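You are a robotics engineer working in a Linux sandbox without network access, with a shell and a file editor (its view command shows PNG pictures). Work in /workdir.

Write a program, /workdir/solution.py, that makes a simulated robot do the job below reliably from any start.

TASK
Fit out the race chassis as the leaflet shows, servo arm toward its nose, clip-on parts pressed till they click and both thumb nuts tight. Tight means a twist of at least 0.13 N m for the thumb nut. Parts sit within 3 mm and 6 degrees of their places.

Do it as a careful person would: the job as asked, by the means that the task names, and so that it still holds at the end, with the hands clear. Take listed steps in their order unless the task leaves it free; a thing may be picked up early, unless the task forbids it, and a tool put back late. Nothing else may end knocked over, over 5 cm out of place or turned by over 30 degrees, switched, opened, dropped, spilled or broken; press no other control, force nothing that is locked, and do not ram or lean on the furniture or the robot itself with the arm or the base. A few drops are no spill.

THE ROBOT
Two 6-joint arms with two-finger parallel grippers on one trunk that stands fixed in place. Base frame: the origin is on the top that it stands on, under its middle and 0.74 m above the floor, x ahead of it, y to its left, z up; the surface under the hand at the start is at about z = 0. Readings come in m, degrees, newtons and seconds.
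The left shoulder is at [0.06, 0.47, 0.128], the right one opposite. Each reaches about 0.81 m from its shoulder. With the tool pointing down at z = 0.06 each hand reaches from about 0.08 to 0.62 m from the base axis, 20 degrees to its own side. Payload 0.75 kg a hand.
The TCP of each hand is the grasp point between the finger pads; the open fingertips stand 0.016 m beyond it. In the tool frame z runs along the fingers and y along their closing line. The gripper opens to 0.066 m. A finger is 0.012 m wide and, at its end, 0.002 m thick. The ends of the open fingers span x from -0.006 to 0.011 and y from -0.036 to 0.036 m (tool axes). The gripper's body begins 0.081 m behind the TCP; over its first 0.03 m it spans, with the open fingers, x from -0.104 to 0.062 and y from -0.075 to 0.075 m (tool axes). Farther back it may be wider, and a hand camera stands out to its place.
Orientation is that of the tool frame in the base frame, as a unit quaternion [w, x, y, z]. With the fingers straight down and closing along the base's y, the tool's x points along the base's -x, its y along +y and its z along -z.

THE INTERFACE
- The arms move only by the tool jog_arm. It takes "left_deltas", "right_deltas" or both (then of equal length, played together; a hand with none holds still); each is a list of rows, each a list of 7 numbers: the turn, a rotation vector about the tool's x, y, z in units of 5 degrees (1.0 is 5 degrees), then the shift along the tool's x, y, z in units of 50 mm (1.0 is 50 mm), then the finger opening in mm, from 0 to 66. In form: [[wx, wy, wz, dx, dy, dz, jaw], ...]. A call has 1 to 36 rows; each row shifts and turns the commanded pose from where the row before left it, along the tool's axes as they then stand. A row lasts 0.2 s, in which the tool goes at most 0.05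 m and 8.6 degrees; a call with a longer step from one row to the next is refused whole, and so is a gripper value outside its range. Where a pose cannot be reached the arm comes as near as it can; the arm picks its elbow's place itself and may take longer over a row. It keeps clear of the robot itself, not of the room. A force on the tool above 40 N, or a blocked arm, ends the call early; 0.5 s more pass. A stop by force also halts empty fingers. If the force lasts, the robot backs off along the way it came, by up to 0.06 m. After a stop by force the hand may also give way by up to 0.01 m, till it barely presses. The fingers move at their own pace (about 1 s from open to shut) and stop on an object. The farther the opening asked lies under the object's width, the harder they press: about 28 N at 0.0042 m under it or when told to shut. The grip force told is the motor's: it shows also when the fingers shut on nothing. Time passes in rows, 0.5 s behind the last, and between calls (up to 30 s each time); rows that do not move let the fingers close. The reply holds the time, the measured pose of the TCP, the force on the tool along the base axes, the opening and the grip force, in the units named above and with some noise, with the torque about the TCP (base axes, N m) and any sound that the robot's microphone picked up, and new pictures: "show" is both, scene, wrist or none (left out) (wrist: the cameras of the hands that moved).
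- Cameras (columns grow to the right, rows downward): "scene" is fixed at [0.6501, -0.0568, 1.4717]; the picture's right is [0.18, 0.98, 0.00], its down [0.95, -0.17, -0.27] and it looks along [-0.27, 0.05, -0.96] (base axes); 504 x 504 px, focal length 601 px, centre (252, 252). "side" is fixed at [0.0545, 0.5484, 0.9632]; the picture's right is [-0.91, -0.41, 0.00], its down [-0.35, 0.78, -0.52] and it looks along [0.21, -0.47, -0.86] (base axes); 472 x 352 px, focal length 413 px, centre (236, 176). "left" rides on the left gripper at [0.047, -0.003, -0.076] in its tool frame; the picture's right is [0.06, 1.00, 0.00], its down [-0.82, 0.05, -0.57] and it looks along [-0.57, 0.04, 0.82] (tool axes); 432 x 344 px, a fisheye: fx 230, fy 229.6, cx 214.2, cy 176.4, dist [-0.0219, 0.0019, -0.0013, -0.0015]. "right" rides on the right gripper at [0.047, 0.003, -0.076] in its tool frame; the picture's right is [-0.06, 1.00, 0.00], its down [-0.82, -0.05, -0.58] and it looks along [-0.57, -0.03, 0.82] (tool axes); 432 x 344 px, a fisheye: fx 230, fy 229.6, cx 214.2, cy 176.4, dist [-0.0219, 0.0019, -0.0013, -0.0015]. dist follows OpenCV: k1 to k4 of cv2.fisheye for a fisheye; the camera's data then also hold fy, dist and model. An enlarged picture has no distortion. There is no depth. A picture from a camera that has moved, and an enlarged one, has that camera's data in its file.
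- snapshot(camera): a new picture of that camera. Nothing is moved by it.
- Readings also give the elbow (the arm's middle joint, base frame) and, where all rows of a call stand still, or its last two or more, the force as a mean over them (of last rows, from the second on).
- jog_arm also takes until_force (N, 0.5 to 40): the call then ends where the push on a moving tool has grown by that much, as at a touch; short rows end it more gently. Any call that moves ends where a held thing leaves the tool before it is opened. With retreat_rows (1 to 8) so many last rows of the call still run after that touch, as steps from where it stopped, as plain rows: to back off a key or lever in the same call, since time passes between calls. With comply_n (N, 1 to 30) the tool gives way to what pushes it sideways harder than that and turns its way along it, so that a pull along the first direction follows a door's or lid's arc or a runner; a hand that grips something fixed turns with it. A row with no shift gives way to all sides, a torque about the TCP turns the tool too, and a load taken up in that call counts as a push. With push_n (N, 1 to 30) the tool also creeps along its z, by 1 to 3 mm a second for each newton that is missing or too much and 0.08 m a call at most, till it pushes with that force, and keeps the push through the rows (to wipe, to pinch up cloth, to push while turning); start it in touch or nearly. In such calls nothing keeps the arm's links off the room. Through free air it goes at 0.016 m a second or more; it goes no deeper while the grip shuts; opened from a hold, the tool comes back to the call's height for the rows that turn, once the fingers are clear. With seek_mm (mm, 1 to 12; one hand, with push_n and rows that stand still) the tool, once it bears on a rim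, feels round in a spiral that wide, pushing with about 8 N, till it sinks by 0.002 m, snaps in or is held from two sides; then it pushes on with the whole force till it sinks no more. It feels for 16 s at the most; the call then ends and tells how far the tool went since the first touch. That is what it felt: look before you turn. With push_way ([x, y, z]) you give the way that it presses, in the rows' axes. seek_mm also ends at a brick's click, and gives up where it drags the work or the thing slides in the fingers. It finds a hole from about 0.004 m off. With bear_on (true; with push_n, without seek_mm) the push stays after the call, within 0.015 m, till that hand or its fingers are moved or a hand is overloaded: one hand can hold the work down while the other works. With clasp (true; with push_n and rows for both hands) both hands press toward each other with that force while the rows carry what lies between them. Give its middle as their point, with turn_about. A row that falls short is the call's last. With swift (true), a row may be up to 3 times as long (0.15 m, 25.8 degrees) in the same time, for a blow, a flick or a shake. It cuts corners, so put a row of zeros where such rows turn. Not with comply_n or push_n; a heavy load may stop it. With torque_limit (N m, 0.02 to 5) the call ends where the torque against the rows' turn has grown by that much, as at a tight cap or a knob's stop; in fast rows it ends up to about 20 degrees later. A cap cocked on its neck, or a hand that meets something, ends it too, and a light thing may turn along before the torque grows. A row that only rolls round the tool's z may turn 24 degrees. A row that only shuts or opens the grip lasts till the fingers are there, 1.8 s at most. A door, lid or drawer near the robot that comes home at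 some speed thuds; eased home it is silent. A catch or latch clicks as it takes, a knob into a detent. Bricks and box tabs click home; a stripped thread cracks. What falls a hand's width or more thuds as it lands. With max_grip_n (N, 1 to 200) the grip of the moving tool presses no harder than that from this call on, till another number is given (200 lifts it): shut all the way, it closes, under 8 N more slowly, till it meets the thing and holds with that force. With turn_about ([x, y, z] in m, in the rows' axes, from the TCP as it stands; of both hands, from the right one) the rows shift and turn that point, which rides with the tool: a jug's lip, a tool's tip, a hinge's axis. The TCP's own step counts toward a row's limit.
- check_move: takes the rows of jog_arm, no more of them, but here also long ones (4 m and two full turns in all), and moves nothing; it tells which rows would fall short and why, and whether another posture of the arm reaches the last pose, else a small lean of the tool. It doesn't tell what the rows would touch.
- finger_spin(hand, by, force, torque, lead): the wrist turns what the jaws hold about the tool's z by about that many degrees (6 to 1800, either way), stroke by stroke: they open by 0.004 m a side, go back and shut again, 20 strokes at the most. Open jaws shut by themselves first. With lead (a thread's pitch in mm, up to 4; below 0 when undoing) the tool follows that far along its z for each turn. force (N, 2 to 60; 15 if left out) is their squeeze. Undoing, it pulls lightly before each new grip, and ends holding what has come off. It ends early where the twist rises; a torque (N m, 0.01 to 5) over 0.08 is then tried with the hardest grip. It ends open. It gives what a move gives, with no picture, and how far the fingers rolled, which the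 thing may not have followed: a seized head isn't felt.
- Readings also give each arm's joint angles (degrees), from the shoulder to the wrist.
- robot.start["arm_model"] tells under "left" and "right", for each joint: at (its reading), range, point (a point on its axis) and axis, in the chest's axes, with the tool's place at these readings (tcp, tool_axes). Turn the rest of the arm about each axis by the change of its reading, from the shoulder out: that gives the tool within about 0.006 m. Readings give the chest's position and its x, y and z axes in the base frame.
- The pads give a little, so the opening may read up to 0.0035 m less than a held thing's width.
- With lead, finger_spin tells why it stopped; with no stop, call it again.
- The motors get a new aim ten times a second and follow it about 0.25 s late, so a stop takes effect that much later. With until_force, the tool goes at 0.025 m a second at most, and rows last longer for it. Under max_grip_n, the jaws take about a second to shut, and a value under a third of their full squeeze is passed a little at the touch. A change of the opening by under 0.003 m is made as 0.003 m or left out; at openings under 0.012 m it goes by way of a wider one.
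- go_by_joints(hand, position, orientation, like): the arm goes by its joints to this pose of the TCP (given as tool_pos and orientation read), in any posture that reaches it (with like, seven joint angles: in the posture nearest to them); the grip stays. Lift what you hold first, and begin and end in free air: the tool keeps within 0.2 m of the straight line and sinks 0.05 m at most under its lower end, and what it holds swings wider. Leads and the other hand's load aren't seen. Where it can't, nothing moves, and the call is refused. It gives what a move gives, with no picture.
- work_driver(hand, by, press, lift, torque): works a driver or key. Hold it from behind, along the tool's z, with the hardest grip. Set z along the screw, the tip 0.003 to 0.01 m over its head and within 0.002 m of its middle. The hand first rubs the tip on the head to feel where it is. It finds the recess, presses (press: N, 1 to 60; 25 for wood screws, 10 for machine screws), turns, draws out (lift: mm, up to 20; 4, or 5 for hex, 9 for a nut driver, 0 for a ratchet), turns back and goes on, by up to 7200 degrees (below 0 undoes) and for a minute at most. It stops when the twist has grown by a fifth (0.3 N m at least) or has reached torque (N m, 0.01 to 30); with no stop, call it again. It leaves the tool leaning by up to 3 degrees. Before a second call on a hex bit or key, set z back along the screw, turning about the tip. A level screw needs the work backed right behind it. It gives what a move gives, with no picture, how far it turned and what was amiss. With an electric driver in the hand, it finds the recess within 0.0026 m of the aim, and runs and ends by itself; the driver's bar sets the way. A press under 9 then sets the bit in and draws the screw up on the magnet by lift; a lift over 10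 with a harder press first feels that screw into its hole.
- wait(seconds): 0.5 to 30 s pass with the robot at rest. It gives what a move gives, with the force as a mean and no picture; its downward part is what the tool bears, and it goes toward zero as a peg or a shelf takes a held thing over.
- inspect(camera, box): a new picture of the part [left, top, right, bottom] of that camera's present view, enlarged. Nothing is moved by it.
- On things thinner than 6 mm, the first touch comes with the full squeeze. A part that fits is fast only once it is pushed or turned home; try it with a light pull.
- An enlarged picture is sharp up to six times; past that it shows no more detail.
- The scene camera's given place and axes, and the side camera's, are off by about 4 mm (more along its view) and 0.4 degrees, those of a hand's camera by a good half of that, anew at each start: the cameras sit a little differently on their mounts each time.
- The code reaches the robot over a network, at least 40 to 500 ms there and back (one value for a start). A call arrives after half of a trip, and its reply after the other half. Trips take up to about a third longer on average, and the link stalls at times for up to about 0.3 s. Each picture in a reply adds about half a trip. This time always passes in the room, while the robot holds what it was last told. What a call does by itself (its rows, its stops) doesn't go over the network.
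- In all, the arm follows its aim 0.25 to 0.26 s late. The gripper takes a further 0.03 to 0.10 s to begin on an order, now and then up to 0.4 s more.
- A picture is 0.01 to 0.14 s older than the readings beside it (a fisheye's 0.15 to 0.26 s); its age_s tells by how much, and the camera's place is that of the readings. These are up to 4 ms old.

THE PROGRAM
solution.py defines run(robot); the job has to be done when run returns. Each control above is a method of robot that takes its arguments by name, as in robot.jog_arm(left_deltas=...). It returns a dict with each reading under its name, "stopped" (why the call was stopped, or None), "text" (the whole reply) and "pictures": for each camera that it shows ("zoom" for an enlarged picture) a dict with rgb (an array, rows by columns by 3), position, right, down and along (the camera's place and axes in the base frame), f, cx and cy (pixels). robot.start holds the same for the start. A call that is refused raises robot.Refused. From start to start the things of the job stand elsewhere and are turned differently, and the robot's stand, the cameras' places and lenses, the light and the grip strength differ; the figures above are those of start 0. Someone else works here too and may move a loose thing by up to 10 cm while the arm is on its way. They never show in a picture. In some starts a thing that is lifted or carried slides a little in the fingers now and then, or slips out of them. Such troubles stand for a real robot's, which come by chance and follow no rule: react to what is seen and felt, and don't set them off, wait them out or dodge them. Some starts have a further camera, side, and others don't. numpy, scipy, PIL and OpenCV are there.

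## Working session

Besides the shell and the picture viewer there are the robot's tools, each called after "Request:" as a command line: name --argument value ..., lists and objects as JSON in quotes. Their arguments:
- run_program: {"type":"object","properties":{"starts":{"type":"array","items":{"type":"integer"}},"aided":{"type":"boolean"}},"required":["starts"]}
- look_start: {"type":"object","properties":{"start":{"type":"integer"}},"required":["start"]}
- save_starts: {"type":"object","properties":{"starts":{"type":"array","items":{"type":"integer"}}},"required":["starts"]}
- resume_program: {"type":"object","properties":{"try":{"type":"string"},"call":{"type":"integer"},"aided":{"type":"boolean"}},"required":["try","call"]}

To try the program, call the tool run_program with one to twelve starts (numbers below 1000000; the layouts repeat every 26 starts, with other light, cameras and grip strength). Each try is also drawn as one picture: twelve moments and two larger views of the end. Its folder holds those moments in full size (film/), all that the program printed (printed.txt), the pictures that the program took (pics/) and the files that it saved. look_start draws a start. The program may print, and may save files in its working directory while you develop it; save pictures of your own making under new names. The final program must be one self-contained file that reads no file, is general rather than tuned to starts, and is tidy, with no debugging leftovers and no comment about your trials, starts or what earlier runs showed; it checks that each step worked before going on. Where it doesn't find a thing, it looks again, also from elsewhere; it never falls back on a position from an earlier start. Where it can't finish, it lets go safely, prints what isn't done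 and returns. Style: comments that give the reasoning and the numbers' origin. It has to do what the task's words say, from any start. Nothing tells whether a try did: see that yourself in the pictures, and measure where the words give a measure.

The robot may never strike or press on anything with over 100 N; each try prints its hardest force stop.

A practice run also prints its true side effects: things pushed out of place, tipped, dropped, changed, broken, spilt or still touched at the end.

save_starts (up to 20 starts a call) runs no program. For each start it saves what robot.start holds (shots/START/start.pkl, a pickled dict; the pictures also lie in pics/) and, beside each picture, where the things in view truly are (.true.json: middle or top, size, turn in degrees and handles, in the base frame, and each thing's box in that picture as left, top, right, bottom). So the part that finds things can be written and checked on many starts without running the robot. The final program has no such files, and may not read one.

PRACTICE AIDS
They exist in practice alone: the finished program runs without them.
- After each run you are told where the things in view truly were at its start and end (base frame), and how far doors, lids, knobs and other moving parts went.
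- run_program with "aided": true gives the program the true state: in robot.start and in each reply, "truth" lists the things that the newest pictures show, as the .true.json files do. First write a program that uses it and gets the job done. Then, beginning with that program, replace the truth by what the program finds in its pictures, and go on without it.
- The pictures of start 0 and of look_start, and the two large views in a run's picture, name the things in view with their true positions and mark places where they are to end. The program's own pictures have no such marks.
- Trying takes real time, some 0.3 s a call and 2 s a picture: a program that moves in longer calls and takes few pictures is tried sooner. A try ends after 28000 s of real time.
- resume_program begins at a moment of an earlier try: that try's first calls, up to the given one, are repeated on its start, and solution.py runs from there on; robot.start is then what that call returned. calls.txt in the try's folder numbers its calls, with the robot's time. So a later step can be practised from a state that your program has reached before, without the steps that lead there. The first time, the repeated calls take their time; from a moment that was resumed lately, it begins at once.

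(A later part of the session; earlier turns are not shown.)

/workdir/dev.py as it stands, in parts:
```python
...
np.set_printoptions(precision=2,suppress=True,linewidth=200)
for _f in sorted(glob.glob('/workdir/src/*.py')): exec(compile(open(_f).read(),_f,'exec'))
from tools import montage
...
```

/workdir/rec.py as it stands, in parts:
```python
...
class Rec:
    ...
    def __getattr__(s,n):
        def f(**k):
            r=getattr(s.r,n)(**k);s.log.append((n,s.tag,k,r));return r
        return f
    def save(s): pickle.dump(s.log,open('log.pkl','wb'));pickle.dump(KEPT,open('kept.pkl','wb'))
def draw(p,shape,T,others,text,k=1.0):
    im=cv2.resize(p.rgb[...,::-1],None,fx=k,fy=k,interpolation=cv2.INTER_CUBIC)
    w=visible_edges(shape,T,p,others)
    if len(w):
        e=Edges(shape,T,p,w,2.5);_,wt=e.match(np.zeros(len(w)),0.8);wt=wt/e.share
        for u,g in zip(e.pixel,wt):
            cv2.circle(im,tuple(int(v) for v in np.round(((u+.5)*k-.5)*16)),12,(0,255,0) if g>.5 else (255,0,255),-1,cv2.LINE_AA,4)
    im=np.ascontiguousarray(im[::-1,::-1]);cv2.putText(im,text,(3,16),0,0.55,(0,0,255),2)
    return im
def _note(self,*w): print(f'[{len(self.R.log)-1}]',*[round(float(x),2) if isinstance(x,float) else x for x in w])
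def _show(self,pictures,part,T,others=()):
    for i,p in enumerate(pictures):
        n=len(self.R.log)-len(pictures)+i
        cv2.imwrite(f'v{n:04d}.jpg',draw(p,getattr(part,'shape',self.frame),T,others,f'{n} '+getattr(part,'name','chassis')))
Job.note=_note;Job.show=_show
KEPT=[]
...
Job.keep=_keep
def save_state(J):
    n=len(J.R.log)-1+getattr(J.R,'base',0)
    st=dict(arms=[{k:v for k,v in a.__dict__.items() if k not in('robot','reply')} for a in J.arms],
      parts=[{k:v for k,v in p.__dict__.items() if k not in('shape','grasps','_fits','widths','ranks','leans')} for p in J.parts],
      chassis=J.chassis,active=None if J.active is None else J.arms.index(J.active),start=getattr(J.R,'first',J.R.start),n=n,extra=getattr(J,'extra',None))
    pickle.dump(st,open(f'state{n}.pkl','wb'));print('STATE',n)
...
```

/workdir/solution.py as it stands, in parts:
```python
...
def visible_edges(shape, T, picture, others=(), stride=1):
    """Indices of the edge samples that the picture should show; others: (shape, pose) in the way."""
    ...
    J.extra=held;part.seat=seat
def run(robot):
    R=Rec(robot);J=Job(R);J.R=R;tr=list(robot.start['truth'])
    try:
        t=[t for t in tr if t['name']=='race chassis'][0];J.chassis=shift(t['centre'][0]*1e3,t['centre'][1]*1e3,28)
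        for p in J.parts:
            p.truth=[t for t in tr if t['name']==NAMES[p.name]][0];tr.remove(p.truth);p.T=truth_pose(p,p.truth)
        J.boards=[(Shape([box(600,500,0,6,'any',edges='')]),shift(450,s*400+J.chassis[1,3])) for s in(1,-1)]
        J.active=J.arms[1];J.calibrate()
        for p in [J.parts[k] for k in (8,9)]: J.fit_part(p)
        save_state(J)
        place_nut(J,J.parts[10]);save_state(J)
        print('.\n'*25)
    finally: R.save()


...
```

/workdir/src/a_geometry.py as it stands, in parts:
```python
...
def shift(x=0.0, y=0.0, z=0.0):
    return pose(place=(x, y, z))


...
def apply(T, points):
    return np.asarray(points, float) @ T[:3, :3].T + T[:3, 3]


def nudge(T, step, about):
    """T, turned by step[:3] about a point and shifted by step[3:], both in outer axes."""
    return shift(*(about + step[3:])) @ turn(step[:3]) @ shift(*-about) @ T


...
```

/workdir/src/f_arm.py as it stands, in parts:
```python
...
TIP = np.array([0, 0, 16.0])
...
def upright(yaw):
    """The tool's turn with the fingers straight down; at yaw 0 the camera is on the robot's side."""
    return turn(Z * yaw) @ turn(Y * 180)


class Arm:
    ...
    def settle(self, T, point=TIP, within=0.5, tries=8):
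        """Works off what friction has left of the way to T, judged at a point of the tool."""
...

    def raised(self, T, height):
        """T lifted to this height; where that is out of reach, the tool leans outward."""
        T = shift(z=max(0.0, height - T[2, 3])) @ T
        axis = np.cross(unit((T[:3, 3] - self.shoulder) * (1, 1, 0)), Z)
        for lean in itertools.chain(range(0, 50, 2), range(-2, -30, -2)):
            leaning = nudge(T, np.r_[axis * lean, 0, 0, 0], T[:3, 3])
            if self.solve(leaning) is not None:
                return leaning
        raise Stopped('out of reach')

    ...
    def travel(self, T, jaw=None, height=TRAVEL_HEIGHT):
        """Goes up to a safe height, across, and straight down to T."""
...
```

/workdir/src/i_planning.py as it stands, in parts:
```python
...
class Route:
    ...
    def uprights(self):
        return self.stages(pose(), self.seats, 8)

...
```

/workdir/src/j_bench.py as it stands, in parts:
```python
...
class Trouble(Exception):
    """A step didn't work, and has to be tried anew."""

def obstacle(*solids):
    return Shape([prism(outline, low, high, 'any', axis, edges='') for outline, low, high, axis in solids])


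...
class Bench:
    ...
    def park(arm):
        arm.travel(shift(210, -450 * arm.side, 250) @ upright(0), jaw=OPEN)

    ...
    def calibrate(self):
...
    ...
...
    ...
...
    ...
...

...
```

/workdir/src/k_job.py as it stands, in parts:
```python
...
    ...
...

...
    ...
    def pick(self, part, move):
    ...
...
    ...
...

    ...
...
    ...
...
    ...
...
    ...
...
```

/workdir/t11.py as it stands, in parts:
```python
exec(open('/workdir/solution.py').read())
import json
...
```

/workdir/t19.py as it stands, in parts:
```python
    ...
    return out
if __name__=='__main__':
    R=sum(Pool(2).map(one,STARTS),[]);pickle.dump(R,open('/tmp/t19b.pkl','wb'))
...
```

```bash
                           2.5, stride=3)
            seen = max((fit(self.frame, T, [picture], 12, (3, 3, 3, 10, 10, 10)) for _, T in found),
                       key=lambda f: f.support)
            self.note('overview', arm.name, seen.support, seen.T[:3, 3])  # DEBUG
            if seen.support > 0.5:
                return picture, seen
        raise Trouble("the chassis can't be found")

    def calibrate(self):
        """Looks at the chassis from all round with both hands, and fits the arms to what they see."""
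        sightings = []

        def add(arm, picture, seen):
            sightings.append((arm, arm.reading, inv(picture.frame) @ seen.T, seen.information))
            self.chassis = calibrate(self.arms, seen.T if self.chassis is None else self.chassis,
                                     self.frame.middle, sightings)

        for arm in self.arms:
            add(arm, *self.find_chassis(self.use(arm)))
            own = -arm.side
            for k, (yaw, slant, distance, y) in enumerate(CALIBRATION_VIEWS):
                points = [self.chassis[:3, 3] + (-inward / 3, (y + inward) * own, 10) for inward in range(0, 161, 20)]
                for point in points:
                    T = arm.viewpoint(point, distance, yaw * own, slant)
                    if arm.solve(T) is not None:
                        arm.travel(T)
                        picture = arm.zoom(point, 260)
                        guess = slide(self.frame, self.chassis, picture, point, 75 if k < 3 else 30)
                        seen = fit(self.frame, guess, [picture], 14, (3, 3, 3, 10, 10, 10))
                        self.note('cal', arm.name, seen.support)  # DEBUG
                        if seen.support > 0.5:
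                            add(arm, picture, seen)
                        break

    def find_board(self, arm):
        """The board on this arm's side of the chassis, if there is one."""
        point = np.r_[self.chassis[:2, 3] + (10, -315 * arm.side), 6]
        for heading in (0, 50, -50):
            for picture in self.pictures_of(arm, point, 460, 400, 20, [heading]):
                plan, fits = picture.overhead(point, 640, 1.25), []
                for board in BOARDS:
                    poses = [shift(*point[:2]) @ turn(Z * a) for a in steps(30, 2.5)]
                    for _, T in search(board, poses, grid(steps(90, 3), steps(90, 3), [0]), [plan], 2.5, keep=2):
                        fits.append((fit(board, T, [picture], 10, (0.5, 0.5, 5, 9, 9, 1), [fingers_of(arm)]), board))
                seen, board = max(fits, key=lambda f: weight_of(f[0]))
                self.note('board', seen.support, BOARDS.index(board), gap(seen.T, shift(*point[:2])))  # DEBUG
                self.show([picture], board, seen.T)  # DEBUG
                if seen.support > 0.45:
                    return [(board, shift(*seen.T[:2, 3]) @ turn(Z * turn_of(seen.T)[2]))]
        return []

    def look_at_chassis(self, arm, part, also_hiding=()):
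        """Renews the chassis' pose, as this camera sees it from where it is now."""
        seat = apply(self.chassis, part.seats[0][:3, 3])
        point = seat + unit((arm.eye[:3, 3] - seat) * (1, 1, 0)) * 15
        picture = arm.zoom(point, 190)
        others = [fingers_of(arm), *also_hiding] + self.near(seat)[1:]
        seen = fit(self.frame, self.chassis, [picture], 9, (0.25, 0.25, 0.5, 1.5, 1.5, 1), others)
        if seen.support < 0.55:
            # The chassis has some play on its jig, and the jig lies loose.
            poses = [self.chassis @ turn(Z * a) for a in steps(5, 1)]
            for _, T in search(self.frame, poses, grid(steps(14, 1), steps(14, 1), [0]), [picture], 0.9, others):
                again = fit(self.frame, T, [picture], 9, (0.25, 0.25, 1.5, 3, 3, 1), others)
                seen = again if again.support > seen.support + 0.05 else seen
        self.note('chassis', seen.support, round(seen.count), gap(seen.T, self.chassis, part.seats[0][:3, 3]))  # DEBUG
        self.show([picture], self.frame, seen.T, others)  # DEBUG
        self.keep('chassis', part.name, self.chassis, picture)  # DEBUG
        self.chassis = seen.T
        return picture

    # The parts

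    def spots_at(self, place):
        """The patches in one picture of 270 mm round a place on the bench."""
        point = np.r_[place[:2], 15]
        arm, spots = self.arm_for(point), []
        for picture in self.pictures_of(arm, point, 270, 320, 20, [0]):
            spots += spots_in(picture, silhouette(picture, [(self.frame, self.chassis), fingers_of(arm)], 4), 15)
            self.show([picture], None, None)  # DEBUG
            self.keep('tile', picture, arm.tool, self.chassis)  # DEBUG
        return spots

    def explains(self, spot):
        """Whether a patch belongs to a part that is found already."""
        eye = spot.picture.frame[:3, 3]
        behind = spot.picture.on_level(spot.picture.project(spot.place), -5)
        return any(shape.hides(apply(inv(T), eye), apply(inv(T), [behind]), grow=2)[0]
                   for shape, T in self.objects()[1:])

    def identify(self, arm, point, parts, reach, levels=(0, 3, 6)):
        """Takes a close look at a point, and notes which of these parts lies there, and how."""
        radius = max(part.shape.radius for part in parts)

        def look(headings):
            return self.pictures_of(arm, point, 2 * (radius + reach) + 20, 150 + radius, 32, headings)

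        pictures = look((-45, 45))
        if not pictures:
            return None
        others, fits = self.near(point, parts[0]), []
        # Most parts lie flat, so that is tried for all of them before anything else.
        for stages, part in itertools.product((slice(1), slice(1, None)), parts):
            fits += [(seen, part) for seen in recognise(part, pictures, point, reach, others, levels, stages)]
            seen, part = max(fits, key=lambda f: weight_of(f[0]))
            if seen.support > part.clear + 0.15:
                break
        self.note('identify', [p.name for p in parts], part.name, seen.support, apply(seen.T, part.shape.middle), tilt_of(seen.T))  # DEBUG
        self.keep('identify', [p.name for p in parts], point, reach, pictures, part.name, seen.T)  # DEBUG
        if seen.support < part.clear:
            self.show(pictures, part.shape, seen.T)  # DEBUG
            return None
        seen, in_doubt = which_way(part, seen.T, pictures, others)
        if in_doubt:
            pictures += look((135, -135))
            seen, _ = which_way(part, seen.T, pictures, others)
        self.note('   way', seen.support, in_doubt, tilt_of(seen.T), turn_of(seen.T)[2])  # DEBUG
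        self.show(pictures, part.shape, seen.T)  # DEBUG
        part.T, part.seen_by = seen.T, {arm}
        return part

    def search_at(self, places, patience):
        """Looks over these places, and then closely at the patches that may be missing parts."""
        spots = [spot for place in places for spot in self.spots_at(place)]
        centres, tried = [place[:2] for place in places], []
        while spots and self.missing():
            def rank(spot):
                return (min(unlikeliness(spot, part) for part in self.missing())
                        + 0.25 * (self.arm_for(spot.place) is not self.active))

            spot = min(spots, key=rank)
            if rank(spot) > patience:
                return
            spots.remove(spot)
            if self.explains(spot) or any(length(spot.place - place) < 15 for place in tried):
                continue
            if not spot.whole and min(length(spot.place[:2] - centre) for centre in centres) > 60:
                centres.append(spot.place[:2])
                spots += self.spots_at(spot.place) if len(centres) < len(places) + 6 else []
                continue
            kinds = {part.name: part for part in self.missing()[::-1]}.values()
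            parts = sorted((part for part in kinds if unlikeliness(spot, part) < rank(spot) + 0.7),
                           key=lambda part: unlikeliness(spot, part))
            # The less of a part a patch covers, the farther it may lie from its middle.
            reach = 9 + parts[0].shape.radius * (0.25 + max(0.0, 0.8 - spot.area / parts[0].area))
            self.note('spot', spot.colour, spot.place, round(spot.area), spot.whole, rank(spot))  # DEBUG
            if not self.identify(self.arm_for(spot.place), spot.place, parts, reach):
                tried.append(spot.place)

    def take_stock(self):
        middle = self.chassis[:2, 3]
        for arm in self.arms[::-1]:
            self.boards += self.find_board(arm)
        self.search_at([middle + tile for tile in NEAR_TILES], 1.6)

    def look_for(self, part):
        """Searches where a part was last seen, then round there, then all over the bench."""
        middle, rounds = self.chassis[:2, 3], []
        if part.last_seen is not None:
            last = part.last_seen[:2]
            rounds = [[last], list(last + grid((-90, 90), (-90, 90))), list(middle + NEAR_TILES)]
        for places in rounds + [[middle + tile] for tile in FAR_TILES] + [list(middle + NEAR_TILES)]:
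            if part.T is None:
                self.search_at(places, 1.6)
        if part.T is None:
            raise LookupError(f"the {part.name} can't be found")
E
rm src/j_job.py; cat > src/k_job.py <<'E'
# ----------------------------------------------------------------------------
# The job
# ----------------------------------------------------------------------------

# The wrist turns from -STROKE to STROKE with a nut; the fingers pass it at this opening.
STROKE, NUT_OPENING = 160.0, 27.0
# A nut is tight from 0.13 N m on. The margin covers the reading's noise of about 0.02 N m.
TIGHT, AMPLY_TIGHT = 0.15, 0.18


class Load:
    """A part between the fingers, and its pose T in the tool's frame."""

    def __init__(self, arm, part, T, width):
        self.arm, self.part, self.width = arm, part, width
        self.T = self.expected = T

    def thing(self):
        return self.part.shape, self.arm.tool @ self.T

    def fit_to(self, picture, others):
        """Fits the part to a picture whose camera is posed in the tool's frame.

        One picture tells the distance badly, so the pose that is expected from the pick counts
        for much, unless the part has clearly slid along the pads or turned between them.
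        """
        shape = self.part.shape
        best = steady = fit(shape, self.expected, [picture], 12, (1.2, 2, 1.5, 0.6, 0.7, 0.6), others)
        poses = [nudge(self.T, np.r_[0, pitch, 0, 0, 0, 0], PAD) @ turn(Z * spin)
                 for pitch in steps(24, min(8, 130 / shape.radius)) for spin in self.part.spins]
        found = search(shape, poses, grid(steps(10, 1), [0], steps(13, 1)), [picture], 0.6, others, keep=3)
        for T in [self.T] + [T for _, T in found]:
            slid = fit(shape, T, [picture], 12, (1.2, 5, 1.2, 3, 0.7, 3), others)
            if slid.support > max(steady.support + 0.04, best.support):
                best, self.expected = slid, slid.T
        self.T = best.T
        return best


def misfit(part, T, seat):
    """How far a part is off its seat: sideways and upward (mm), and its turn (degrees)."""
    error = gap(inv(seat) @ T, pose(), part.shape.middle)
    # Any turn about its own axis is right for what is round.
    counts = {'nut': (1, 1, 0), 'motor': (0, 1, 1)}.get(part.name, 1)
    return length(error[3:5]), error[5], length(error[:3] * counts)


class Job(Bench):
    def __init__(self, robot):
        super().__init__(robot)
        self.load, self.refusal, self.doubts = None, robot.Refused, []

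    # Planning

    def staging_spot(self, part):
        """A free spot between the pole and the jig, where both hands reach the table."""
        x = (self.chassis[0, 3] - 132 + 55) / 2
        others = self.objects(part)[1:]
        return max((np.array([x, y]) for y in (0, -80, 80)), key=lambda spot: min(
            [15] + [length(apply(T, shape.middle)[:2] - spot) - shape.radius - part.shape.radius
                    for shape, T in others]))

    def route_of(self, part):
        return Route(self.arms, part, self.obstacles(part), self.chassis, self.staging_spot(part))

    def plan(self, route, failed):
        """The next move of a part; failed: the grasps that have gone wrong."""
        part = route.part
        # Heights are seen to 2 mm only, but the part shows where the ground under it is.
        ground = clearance(apply(part.T, part.shape.corners), [(TABLE, pose())] + self.boards)
        source = Station(part, part.T, self.obstacles(part, ground if abs(ground) < 4 else 0))
        dislikes = sum(3.0 * (np.linalg.norm(part.grasps[:, :3, :3] - part.grasps[k, :3, :3], axis=(1, 2)) < 0.5)
                       for k in failed)
        move = route.first_move(source, dislikes)
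        if move.arm is None:
            raise Trouble('there is no way to take it')
        self.note('plan', part.name, move.arm.name, 'stage %.0f' % tilt_of(move.target.T) if move.target.seat is None else 'seat', move.cost, 'lean', part.leans[move.grasp], 'pad', apply(part.grasps[move.grasp], PAD), 'w', part.widths[move.grasp], 'ground', ground, 'tilts', 180 - tilt_of(move.source.tools[move.grasp]), 180 - tilt_of(move.target.tools[move.grasp]))  # DEBUG
        return move

    # Taking

    def check_place(self, arm, part):
        """Looks once more from just before the grasp, where the camera errs as the fingers do."""
        shape, point = part.shape, apply(part.T, part.shape.middle)
        picture = arm.zoom(point, 2 * shape.radius + 30)
        others = self.near(point, part) + [fingers_of(arm)]
        found = search(shape, [part.T], grid(steps(7, 0.7), steps(7, 0.7), [0]), [picture], 0.6, others)
        seen = max((fit(shape, T, [picture], 12, (1.5, 1.5, 1.5, 2, 2, 0.8), others)
                    for T in [part.T, found[0][1]]), key=lambda f: f.support)
        self.note('hover', seen.support, gap(seen.T, part.T, shape.middle))  # DEBUG
        self.show([picture], shape, seen.T)  # DEBUG
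        if seen.support < part.clear:
            raise Trouble("it isn't where it was")
        part.T = seen.T

    def look_in_hand(self):
        load = self.load
        arm, part = load.arm, load.part
        point = apply(arm.tool @ load.T, part.shape.middle)
        picture = arm.zoom(point, 2 * part.shape.radius + 22)
        picture.frame = arm.mount
        others = [(shape, inv(arm.tool) @ T) for shape, T in self.near(point, part) + [fingers_of(arm)]]
        before, expected = load.T, load.expected  # DEBUG
        seen = load.fit_to(picture, others)
        self.note('in hand', seen.support, gap(seen.T, before, part.shape.middle), 'SLID' if load.expected is not expected else '', round(arm.width, 1))  # DEBUG
        self.show([picture], part.shape, seen.T, others)  # DEBUG
        self.keep('hand', part.name, before, expected, picture, arm.width, seen.T)  # DEBUG
        if seen.support < 0.7 * part.clear:
            raise Trouble("it isn't seen between the fingers")

    def pick(self, part, move):
        arm, grasp, width = self.use(move.arm), part.grasps[move.grasp], part.widths[move.grasp]
        arm.travel(arm.raised(part.T @ grasp @ shift(z=-BACK_OFF), 0), OPEN)
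        self.check_place(arm, part)
        tool = part.T @ grasp
        # The aim is put right while the fingertips are still 3 mm short of the part.
        depth = apply(inv(tool) @ part.T, part.shape.corners)[:, 2].min() - TIP[2]
        over = tool @ shift(z=max(depth - 3, -20))
        arm.glide(over, pace=8, jaw=move.source.known[arm, move.grasp][1])
        arm.settle(over, within=1)
        arm.glide(tool @ shift(z=-1), pace=4, free=False)
        arm.settle(tool, tries=3)
        self.note('at grasp', gap(arm.tool, tool, TIP))  # DEBUG
        if length(gap(arm.tool, tool, TIP)[3:]) > 3.5:
            raise Trouble("the fingers don't get round it")
        reached = arm.tool
        arm.set_jaw(0)
        self.note('width', arm.width, width, arm.reply[arm.name + '_grip_force'])  # DEBUG
        if not max(width - 4.5, 0.6) < arm.width < width + 4:
            raise Trouble('the fingers missed it')
        # The pads square the part up; only its place along them and its lean stay as they were.
        off = gap(inv(reached) @ part.T, inv(grasp), apply(grasp, PAD))
        self.load = Load(arm, part, nudge(inv(grasp), off * (0, 1, 0, 1, 0, 1), PAD), width)
        part.T = None
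        arm.lift(30)
        self.look_in_hand()

    # Leaving

    def carry(self, route, target):
        """Takes the load to just above a station; to another one, if it slides too far for that."""
        load = self.load
        for _ in range(4):
            target, before = route.destination(load, target), load.T
            height = 15 if target.seat is None else load.part.entry + 10
            load.arm.travel(load.arm.raised(shift(z=height) @ target.T @ inv(load.T), 0))
            self.look_in_hand()
            if load.part.shape.apart(load.T, before) < 2.5 or route.destination(load, target) is target:
                break
        return target

    def let_go(self, play):
        load, self.load = self.load, None
        load.part.T, load.part.seen_by = load.arm.tool @ load.T, set()
        load.arm.ease()
        load.arm.set_jaw(load.width + play)
        load.arm.lift(30)

    def set_down(self, T):
        arm, held = self.load.arm, self.load.T
        arm.glide(shift(z=5) @ T @ inv(held), pace=4)
        arm.settle(shift(z=4) @ T @ inv(held), held[:3, 3], within=1.5, tries=2)
        arm.press(shift(z=-1) @ T @ inv(held), 3, held[:3, 3])
        self.note('set down', gap(arm.tool @ held, T))  # DEBUG
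        self.let_go(14)

    def insert(self, seat):
        """Lowers the load onto its seat and presses it in; lifts it and tries anew if it catches."""
        load = self.load
        arm, part = load.arm, load.part
        # The camera judges worst along the tool's x, so further tries go to either side along it.
        for aside in (0, 0, 0.9, -0.9, 1.7, -1.7):
            def tool(height):
                return self.chassis @ seat @ shift(z=height) @ inv(load.T) @ shift(x=aside)

            for height in (part.entry + 5, part.entry + 1.5):
                if height < part.entry + 2:
                    self.look_in_hand()
                self.look_at_chassis(arm, part, [load.thing()])
                arm.glide(tool(height), pace=3)
                arm.settle(tool(height), load.T[:3, 3])
                self.note('over seat', gap(arm.tool @ load.T, self.chassis @ seat))  # DEBUG
            for force in part.forces:
                if 'snap' not in arm.heard:
                    arm.press(tool(part.rest), force, load.T[:3, 3])
                    self.note('pressed', force, gap(arm.tool @ load.T, self.chassis @ seat), np.array(arm.reply[arm.name + '_contact_force']), arm.heard)  # DEBUG
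            if 'snap' in arm.heard:
                return
            self.look_in_hand()
            self.look_at_chassis(arm, part, [load.thing()])
            sideways, upward, turned = misfit(part, arm.tool @ load.T, self.chassis @ seat)
            self.note('seated', sideways, upward, turned)  # DEBUG
            if sideways < 2.5 and turned < 6 and upward - part.rest < (0.6 * part.entry if part.clips else 3):
                return
            arm.lift(part.entry + 8 - upward)
            self.look_in_hand()
        raise Trouble("it doesn't go onto its seat")

    def press_home(self, arm, part, seat):
        """Presses a clip from above with shut fingers, harder than a grip can."""
        top = self.chassis @ seat @ shift(z=part.shape.corners[:, 2].max())
        # The fingertips lie along the chassis' y, across the heat sink's fins.
        tools = [shift(*top[:3, 3]) @ upright(turn_of(self.chassis)[2] + yaw) @ shift(*-TIP) for yaw in (90, -90)]
        tool = arm.reachable(tools)
        arm.travel(arm.raised(shift(z=part.entry + 6) @ tool, 0), 0)
        arm.settle(arm.raised(shift(z=part.entry + 4) @ tool, 0), within=1)
        for force in (6, 12, 17, 21, 25):
            if 'snap' not in arm.heard:
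                arm.press(tool, force, TIP)
                self.note('top press', force, gap(arm.tool, tool, TIP), arm.heard)  # DEBUG
        arm.ease()
        arm.lift(30)
        arm.set_jaw(40)

    def sits(self, arm, part, seat):
        """Whether a part that was let go sits as it should; it is seen beside the chassis."""
        def near_enough(T):
            sideways, upward, turned = min(misfit(part, T, self.chassis @ s) for s in part.seats if
                                           angle(s[:3, 0], (inv(self.chassis) @ T)[:3, 0]) <= 180 / len(part.seats))
            self.note('sits', sideways, upward, turned)  # DEBUG
            return math.hypot(sideways, upward) < 2.3 and turned < 4.5

        part.T = self.chassis @ seat
        picture = self.look_at_chassis(arm, part)
        point = apply(part.T, part.shape.middle)
        others = self.near(point, part) + [fingers_of(arm)]
        seen = fit(part.shape, self.chassis @ seat, [picture], 10, (3, 3, 3, 1.5, 1.5, 1.5), others)
        self.note('after', seen.support)  # DEBUG
        self.show([picture], part.shape, seen.T, others, 'b')  # DEBUG
        if seen.support > part.clear and near_enough(seen.T):
            return True
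        levels = (self.chassis @ seat)[2, 3] + np.arange(-3, part.entry + 4, 3)
        if not self.identify(arm, point, [part], 12, levels):
            raise Trouble("it isn't seen on its seat")
        return near_enough(part.T)

    # The nuts

    def look_at_nut(self, arm, part):
        """The nut's pose on its stud; it is upright there, at any height and spin."""
        stud = self.chassis @ part.seats[0]
        picture = arm.zoom(apply(stud, (0, 0, 8)), 48)
        others = [fingers_of(arm)]
        found = search(part.shape, [stud @ turn(Z * spin) for spin in part.spins],
                       grid(steps(4, 0.7), steps(4, 0.7), np.arange(-1, 8, 0.7)), [picture], 0.35, others)
        seen = fit(part.shape, found[0][1], [picture], 8, (0.3, 0.3, 5, 2, 2, 3), others)
        self.note('nut', seen.support, gap(seen.T, stud))  # DEBUG
        self.show([picture], part.shape, seen.T, others)  # DEBUG
        self.keep('nut', stud, picture, arm.tool, arm.width)  # DEBUG
        if seen.support < 0.8 * part.clear:
            raise Trouble("it isn't on its stud")
        return seen.T

    def tighten(self, part):
        """Runs a nut down with strokes of the wrist (0.8 mm a turn, about six turns) till it is tight."""
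        stud = apply(self.chassis, part.seats[0][:3, 3])
        arm = self.use(max(self.arms, key=lambda arm: tilt_of(arm.standing(stud + 10 * Z, 0))
                           + 0.5 * (arm is self.active)))
        arm.travel(arm.standing(stud + 30 * Z, -STROKE), NUT_OPENING, TRAVEL_HEIGHT)
        self.look_at_chassis(arm, part)
        idle, best, late_strokes = [], 0.0, 0
        for _ in range(16):
            # What the wrist reads as it turns empty is its own friction.
            arm.roll(-STROKE - 6)
            idle.append(arm.roll(-STROKE))
            # The grip is centred anew for each stroke, or it would drag the chassis along.
            nut = self.look_at_nut(arm, part)
            tool = arm.standing(apply(nut, (0, 0, 4.5)), -STROKE)
            if arm.tool[2, 3] > tool[2, 3] + 8:
                arm.settle(shift(z=11) @ tool, within=1)
                arm.glide(tool, pace=4, free=False)
            arm.settle(tool, tries=4)
            arm.set_jaw(0)
            if abs(arm.width - 18) > 3:
                raise Trouble('the fingers missed it')
            at, twist, twists = -STROKE, 0.0, []
            # Once the nut bears, the twist grows by 0.005 N m a degree, till the pads slip.
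            while at < STROKE and twist < AMPLY_TIGHT and sum(t > 0.1 for t in twists) < 10:
                at = min(STROKE, at + (24 if twist < 0.06 else 6))
                twist = arm.roll(at) - np.median(idle)
                twists.append(twist)
            self.note('stroke', np.median(idle), np.array(twists), arm.width, arm.heard)  # DEBUG
            arm.ease()
            arm.set_jaw(NUT_OPENING)
            best = max(best, np.mean(sorted(twists)[-2:]))
            late_strokes += max(twists) > 0.1
            if twist >= AMPLY_TIGHT or (late_strokes > 1 and best > TIGHT) or late_strokes > 3:
                break
        arm.lift(30)
        if twist < AMPLY_TIGHT and best < TIGHT:
            self.doubts.append(f'a nut took only {best:.2f} N m')

    # One part after the other

    def seat_load(self, seat):
        arm, part = self.load.arm, self.load.part
        self.insert(seat)
        self.let_go(6)
        if part.name == 'nut':
            part.T = self.chassis @ seat
            self.tighten(part)
        elif part.clips:
            if 'snap' not in arm.heard:
                self.press_home(arm, part, seat)
            if 'snap' not in arm.heard:
                raise Trouble("it doesn't click")
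            if not self.sits(arm, part, seat):
                self.doubts.append(f'the {part.name} clicked, but looks askew')
        elif not self.sits(arm, part, seat):
            return
        part.seat = seat

    def recover(self, part):
        """Frees the hand: a part that is still held is laid on the table, not dropped."""
        arm, load = self.active, self.load
        if load is not None and arm.width > max(load.width - 7, 0.6):
            try:
                route = self.route_of(part)
                self.set_down(self.carry(route, route.uprights[0]).T)
            except (Trouble, Stopped, self.refusal):
                pass
        if self.load is not None:
            part.T = arm.tool @ load.T
        if part.T is not None:
            part.last_seen = apply(part.T, part.shape.middle)
        self.load = part.T = None
        arm.ease()
        arm.set_jaw(max(arm.jaw, arm.width + 8))
        arm.lift(30)

    def fit_part(self, part):
        failed = []
        for _ in range(14):
            move = None
            try:
                if part.T is None:
                    self.look_for(part)
                route = self.route_of(part)
                move = self.plan(route, failed)
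                if move.arm not in part.seen_by:
                    seen_by, point = part.seen_by, apply(part.T, part.shape.middle)
                    if not self.identify(move.arm, point, [part], 12):
                        raise Trouble("it isn't where it was")
                    part.seen_by |= seen_by
                    continue
                move.arm.heard = ''
                self.pick(part, move)
                target = self.carry(route, move.target)
                if target.seat is None:
                    self.set_down(target.T)
                else:
                    self.seat_load(target.seat)
                if part.seat is not None:
                    return
            except (Trouble, Stopped, self.refusal) as trouble:
                print(f'{part.name}: {trouble}; trying again')
                failed += [move.grasp] if move else []
                self.recover(part)
        raise LookupError(f"the {part.name} won't go on")
E
python - <<'E'
s=open('src/a_geometry.py').read()
s=s.replace("import functools","import collections\nimport functools");open('src/a_geometry.py','w').write(s)
s=open('src/g_calibration.py').read()
s=s.replace("CHASSIS_HEIGHT = 28.0\n","""CHASSIS_HEIGHT = 28.0
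# Heading, slant, distance, and how far to the arm's own side: they move every joint widely.
CALIBRATION_VIEWS = [(-45, 35, 290, 0), (-100, 30, 290, 0), (0, 30, 290, 20), (40, 25, 280, 70),
                     (-60, 50, 330, 0), (-150, 25, 280, 60), (-60, 15, 270, 80), (-20, 35, 380, 50)]
""")
s=s.replace("normal, pull, misfits = np.diag(doubt ** -2), -away / doubt ** 2, []","normal, pull = np.diag(doubt ** -2), -away / doubt ** 2")
s=s.replace("""            misfits.append(math.sqrt(error @ weight @ error / 6))
            weight /= 1 + misfits[-1] / 3
""","""            # A sighting that disagrees with the rest counts for less.
            weight /= 1 + math.sqrt(error @ weight @ error / 6) / 3
""").replace("return chassis, misfits","return chassis")
open('src/g_calibration.py','w').write(s)

s=open('src/d_vision.py').read()
s=s[:s.index('def slide(')]+'''def slide(shape, T, picture, point, reach):
    """T, swung about the camera by up to reach pixels, so that its edges best meet the picture's."""
    which = visible_edges(shape, T, picture, stride=3)
    if not len(which):
        return T
    pixel, normal, outline, _ = project_edges(shape, T, picture, which)
    shifts = grid(steps(reach, 3), steps(reach, 3))
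    right, down = (sample(s, pixel[:, None] + shifts) for s in picture.slopes(2.2))
    nx, ny = normal[:, 0, None, None], normal[:, 1, None, None]
    rise, skew = right * nx + down * ny, right * ny - down * nx
    size = np.maximum((rise ** 2).mean(2) - 3 * (skew ** 2).mean(2), 0)
    wanted = np.array([LEAVING[c] for c in shape.colour[which]]) * (outline | shape.is_mark[which])[:, None]
    size *= (rise * wanted[:, None]).sum(2) >= 0
    best = shifts[(shape.share[which] @ (size / (size + 30 ** 2))).argmax()]
    eye = picture.frame[:3, 3]
    a, b = unit(point - eye), picture.ray(picture.project(point) + best)
    return nudge(T, np.r_[unit(np.cross(a, b)) * angle(a, b), 0, 0, 0], eye)
'''
open('src/d_vision.py','w').write(s)

s=open('src/e_spotting.py').read()
s=s[:s.index('def recognise(')]+'''def recognise(part, pictures, point, reach, others, levels, stages):
    """Fits of a part that lies within reach of a point, in these stages of its attitudes."""
    shape, fits = part.shape, []
    coarse, stride = 0.55 + shape.radius / 70, max(2, round(shape.radius / 12))
    shifts = grid(steps(reach, 1.6 * coarse), steps(reach, 1.6 * coarse), levels)
    for attitudes, step in part.attitudes[stages]:
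        poses = lying(part, attitudes, point, step * coarse)
        found = search(shape, poses, shifts, pictures, coarse, others, stride)
        fits += [refit(part, T, pictures, others) for _, T in found]
        if max(fits, key=weight_of).support > part.clear + 0.15:
            break
    return fits
'''
s=s.replace('''    if part.name == 'battery':
        fits = [f for f in fits if f.T[2, 2] < 0.5 or lettering(f.T, pictures) > 0] or fits
''','''    if part.name == 'battery':
        # Its terminals are too faint to tell its ends apart.
        fits = [f for f in fits if f.T[2, 2] < 0.5 or lettering(f.T, pictures) > 0] or fits
''')
open('src/e_spotting.py','w').write(s)

s=open('src/h_parts.py').read()
s=s.replace("clips=False, repeats=None, clear=0.48):","clips=False, repeats=None, clear=0.5):")
s=s.replace("        self.T, self.seat, self.last_seen = None, None, None\n","""        self.T, self.seat, self.last_seen, self.seen_by = None, None, None, set()
        # The clips click at 4 to 18 N, and a grip holds about 22 N. A nut's thread takes it
        # 5 mm above its seat. The wing would turn between the pads under more than a touch.
        self.forces = (2, 6, 10, 14, 18, 21) if clips else {'nut': (2,), 'wing': (2, 4)}.get(name, (2, 7))
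        self.rest = 5 if name == 'nut' else 0
""")
s=s.replace("clear=0.38","clear=0.47").replace("clear=0.3)","clear=0.36)")
open('src/h_parts.py','w').write(s)

s=open('src/f_arm.py').read()
s=s.replace("self.heard += str(reply.get('heard', ''))","self.heard += reply.get('heard') or ''")
s=s.replace('''        surplus = np.clip(self.aim - self.reading - self.lead(self.joints), -0.6, 0.6)
''','''        surplus = self.aim - self.reading - self.lead(self.joints)
        if np.abs(surplus).min(0).max() > 2:
            # That is more than friction: the robot's command isn't what it is taken to be.
            self.aim, self.in_step = self.reading.copy(), False
            raise Stopped('the arm fell behind')
        surplus = np.clip(surplus, -0.6, 0.6)
''')
s=s.replace('''        for _ in range(tries):
            error = gap(T, self.tool, point)
            if length(error[3:5]) < within and abs(error[5]) < 2.5 * within and length(error[:3]) < 0.7:
                break
            self.glide(T)
''','''        trim = self.trim.copy()
        for _ in range(tries):
            error = gap(T, self.tool, point)
            if length(error[3:5]) < within and abs(error[5]) < 2.5 * within and length(error[:3]) < 0.7:
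                return
            self.glide(T)
        if length(gap(T, self.tool, point)[3:]) > 2:
            # Something is in the way, and what seemed to be friction was contact.
            self.trim = trim
''')
s=s.replace('''    def travel(self''','''    def lift(self, height):
        self.glide(self.raised(self.tool, self.tool[2, 3] + height), pace=6, free=False)

    def standing(self, tip, roll):
        """The tool as upright as the reach allows, its tips at a point and its last joint at roll."""
        bearing = math.degrees(math.atan2(*(tip - self.shoulder)[1::-1]))
        for lean in range(50):
            T = shift(*tip) @ upright(bearing) @ turn(Y * -lean) @ shift(*-TIP)
            if self.solve(T) is not None:
                return T @ turn(Z * roll)
        return shift(*tip)

    def travel(self''')
s=s.replace('''    def set_jaw(self, jaw):
''','''    def ease(self):
        """Takes the load off the joints, so that the hand doesn't spring when it lets go."""
        self.play([self.reading + self.lead(self.joints).mean(0)], hold=1)

    def roll(self, to):
        """Turns the last joint alone, clockwise from above; returns the twist against that (N m)."""
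        self.play([np.r_[self.aim[:5], to * self.side - self.offsets[5]]], hold=2)
        return -float(np.dot(self.reply[self.name + '_ft_torque'], self.read_pose(self.reply)[:3, 2]))

    def set_jaw(self, jaw):
''')
open('src/f_arm.py','w').write(s)
E
python - <<'E'
from dev import *
st=pickle.load(open('shots/0/start.pkl','rb'))
class R: start=st
for n in('left','right'):
    a=Arm(R,n)
    for tip in [(300,0,60),(435,-15,60),(435,-115,60)]:
        T=a.standing(np.array(tip,float),-160);print(n,tip,a.solve(T),180-tilt_of(T))
E
```

```text
left (300, 0, 60) [ 62.93  38.15  61.73  -0.    80.12 160.  ] 0.0
left (435, -15, 60) [ 52.28  55.1   30.65   0.    85.25 160.  ] 8.999999999999972
left (435, -115, 60) [ 57.33  58.69  28.68   0.    62.63 160.  ] 30.0
right (300, 0, 60) [  62.94   38.19   61.65   -0.     80.16 -160.  ] 0.0
right (435, -15, 60) [  50.5    54.74   30.9     0.     91.37 -160.  ] 2.9999999999999147
right (435, -115, 60) [  43.43   35.57   66.3    -0.     78.13 -160.  ] 0.0
```

```bash
cd /workdir; df -h . | tail -1; du -sh runs; du -sh runs/018_start18; python - <<'E'
s=open('src/k_job.py').read()
a=s.index("        top = self.chassis @ seat @ shift(z=part");b=s.index("        for force in (6, 12, 17")
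s=s[:a]+'''        top = apply(self.chassis @ seat, (0, 0, part.shape.corners[:, 2].max()))
        # The fingertips lie along the chassis, across the heat sink's fins.
        tool = shift(*top) @ upright(90 * arm.side) @ shift(*-TIP)
        over = arm.raised(shift(z=part.entry + 4) @ tool, 0, TIP)
        tool = shift(z=-part.entry - 4) @ over
        arm.travel(over, 0)
        arm.settle(over, within=1)
'''+s[b:]
a=s.index("        if part.name == 'nut':\n            part.T = self.chassis @ seat");b=s.index("        elif part.clips:")
s=s[:a]+'''        if part.clips:
'''+s[b+len("        elif part.clips:\n"):]
s=s.replace('''        elif not self.sits(arm, part, seat):
            return
''','''        elif part.name != 'nut' and not self.sits(arm, part, seat):
            return
''')
s=s.replace('''        if seen.support < 0.8 * part.clear:
            raise Trouble("it isn't on its stud")''','''        if seen.support < 0.8 * part.clear:
            part.seat = None
            raise Trouble("it isn't on its stud")''')
a=s.index("    def fit_part(")
s=s[:a]+'''    def move_on(self, part, failed):
        """Takes a loose part one leg further; failed collects the grasps that go wrong."""
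        if part.T is None:
            self.look_for(part)
        route = self.route_of(part)
        move = self.plan(route, failed)
        if move.arm not in part.seen_by:
            seen_by, point = part.seen_by, apply(part.T, part.shape.middle)
            if not self.identify(move.arm, point, [part], 12):
                raise Trouble("it isn't where it was")
            part.seen_by |= seen_by
            return
        move.arm.heard = ''
        failed.append(move.grasp)
        self.pick(part, move)
        failed.pop()
        target = self.carry(route, move.target)
        if target.seat is None:
            self.set_down(target.T)
        else:
            self.seat_load(target.seat)

    def fit_part(self, part):
        failed = []
        for _ in range(16):
            try:
                if part.seat is None:
                    self.move_on(part, failed)
                if part.seat is not None:
                    if part.name == 'nut':
                        self.tighten(part)
                    return
            except self.troubles as trouble:
                print(f'{part.name}: {trouble}; trying again')
                self.recover(part)
        raise GivenUp(f"the {part.name} won't go on")

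    def get_ready(self):
        for _ in range(3):
            try:
                self.calibrate()
                return self.take_stock()
            except self.troubles as trouble:
                print(f'{trouble}; trying again')
        raise GivenUp("the bench can't be made out")

    def do(self):
        left = list(self.parts)
        try:
            self.get_ready()
            while left:
                self.fit_part(left[0])
                left.pop(0)
        except (GivenUp, *self.troubles) as reason:
            self.doubts.append(f"{reason}; not fitted: {', '.join(part.name for part in left)}")
        with contextlib.suppress(*self.troubles):
            self.park(self.active)
        print('Not done: ' + '; '.join(self.doubts) if self.doubts else 'The chassis is fitted out.')


def run(robot):
    Job(robot).do()
'''
s=s.replace("self.load, self.refusal, self.doubts = None, robot.Refused, []","self.load, self.doubts, self.troubles = None, [], (Trouble, Stopped, robot.Refused)")
s=s.replace('''            try:
                route = self.route_of(part)
                self.set_down(self.carry(route, route.uprights[0]).T)
            except (Trouble, Stopped, self.refusal):
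                pass
''','''            with contextlib.suppress(*self.troubles):
                route = self.route_of(part)
                route.seats = []
                self.set_down(self.carry(route, route.uprights[0]).T)
''')
open('src/k_job.py','w').write(s)
s=open('src/j_bench.py').read()
s=s.replace('''def obstacle(''','''class GivenUp(Exception):
    """The job can't be finished."""


def obstacle(''',1).replace("raise LookupError","raise GivenUp")
s=s.replace('''        for arm in self.arms[::-1]:
            self.boards += self.find_board(arm)
''','''        self.boards = [board for arm in self.arms[::-1] for board in self.find_board(arm)]
''')
open('src/j_bench.py','w').write(s)
s=open('src/a_geometry.py').read()
s=s.replace("import functools","import contextlib\nimport functools");open('src/a_geometry.py','w').write(s)
s=open('src/f_arm.py').read()
s=s.replace('''    def raised(self, T, height):
        """T lifted to this height; where that is out of reach, the tool leans outward."""''','''    def raised(self, T, height, pivot=(0, 0, 0)):
        """T lifted to this height; where that is out of reach, the tool leans outward."""''').replace("leaning = nudge(T, np.r_[axis * lean, 0, 0, 0], T[:3, 3])","leaning = nudge(T, np.r_[axis * lean, 0, 0, 0], apply(T, pivot))")
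open('src/f_arm.py','w').write(s)

s=open('rec.py').read()
s=s.replace('''            r=getattr(s.r,n)(**k);s.log.append((n,s.tag,k,r));return r
''','''            try: r=getattr(s.r,n)(**k)
            except s.Refused as e: s.log.append((n,s.tag,k,str(e)));raise
            s.log.append((n,s.tag,k,r));return r
''')
s=s.replace("    w=visible_edges(shape,T,p,others)\n","    w=visible_edges(shape,T,p,others) if shape else []\n")
a=s.index('def _show');b=s.index('Job.note=')
s=s[:a]+'''def _show(self,pictures,shape,T,others=(),tag=''):
    for i,p in enumerate(pictures):
        n=len(self.R.log)-len(pictures)+i
        cv2.imwrite(f'v{n:04d}{tag}.jpg',draw(p,shape,T,others,f'{n}'))
'''+s[b:]
s=s[:s.index('def save_state')]+'''def run(robot):
    R=Rec(robot);J=Job(R);J.R=R;t0=time.process_time()
    try: J.do()
    finally: R.save()
    print('cpu',round(time.process_time()-t0),'calls',len(R.log))
'''
open('rec.py','w').write(s)
E
cat > build.py <<'E'
"""build.py [extras..] -> solution.py ; without extras the DEBUG lines are stripped (the final program)."""
import sys,glob
def build(extra=None):
    s='\n\n\n'.join(open(f).read().strip('\n') for f in sorted(glob.glob('/workdir/src/*.py')))+'\n'
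    if not extra: s=''.join(l for l in s.splitlines(True) if '# DEBUG' not in l).replace('\n\n\n    #','\n\n    #')
    for f in extra or []: s+='\n\n'+open(f).read()
    open('/workdir/solution.py','w').write(s)
if __name__=='__main__': build(sys.argv[1:])
E
python build.py rec.py; python -m pyflakes solution.py 2>&1 | head; python -c "import solution"
```

```text
/dev/vda        252G  2.7G   79G   4% /
1.2G	runs
178M	runs/018_start18
python3.13: No module named pyflakes
```

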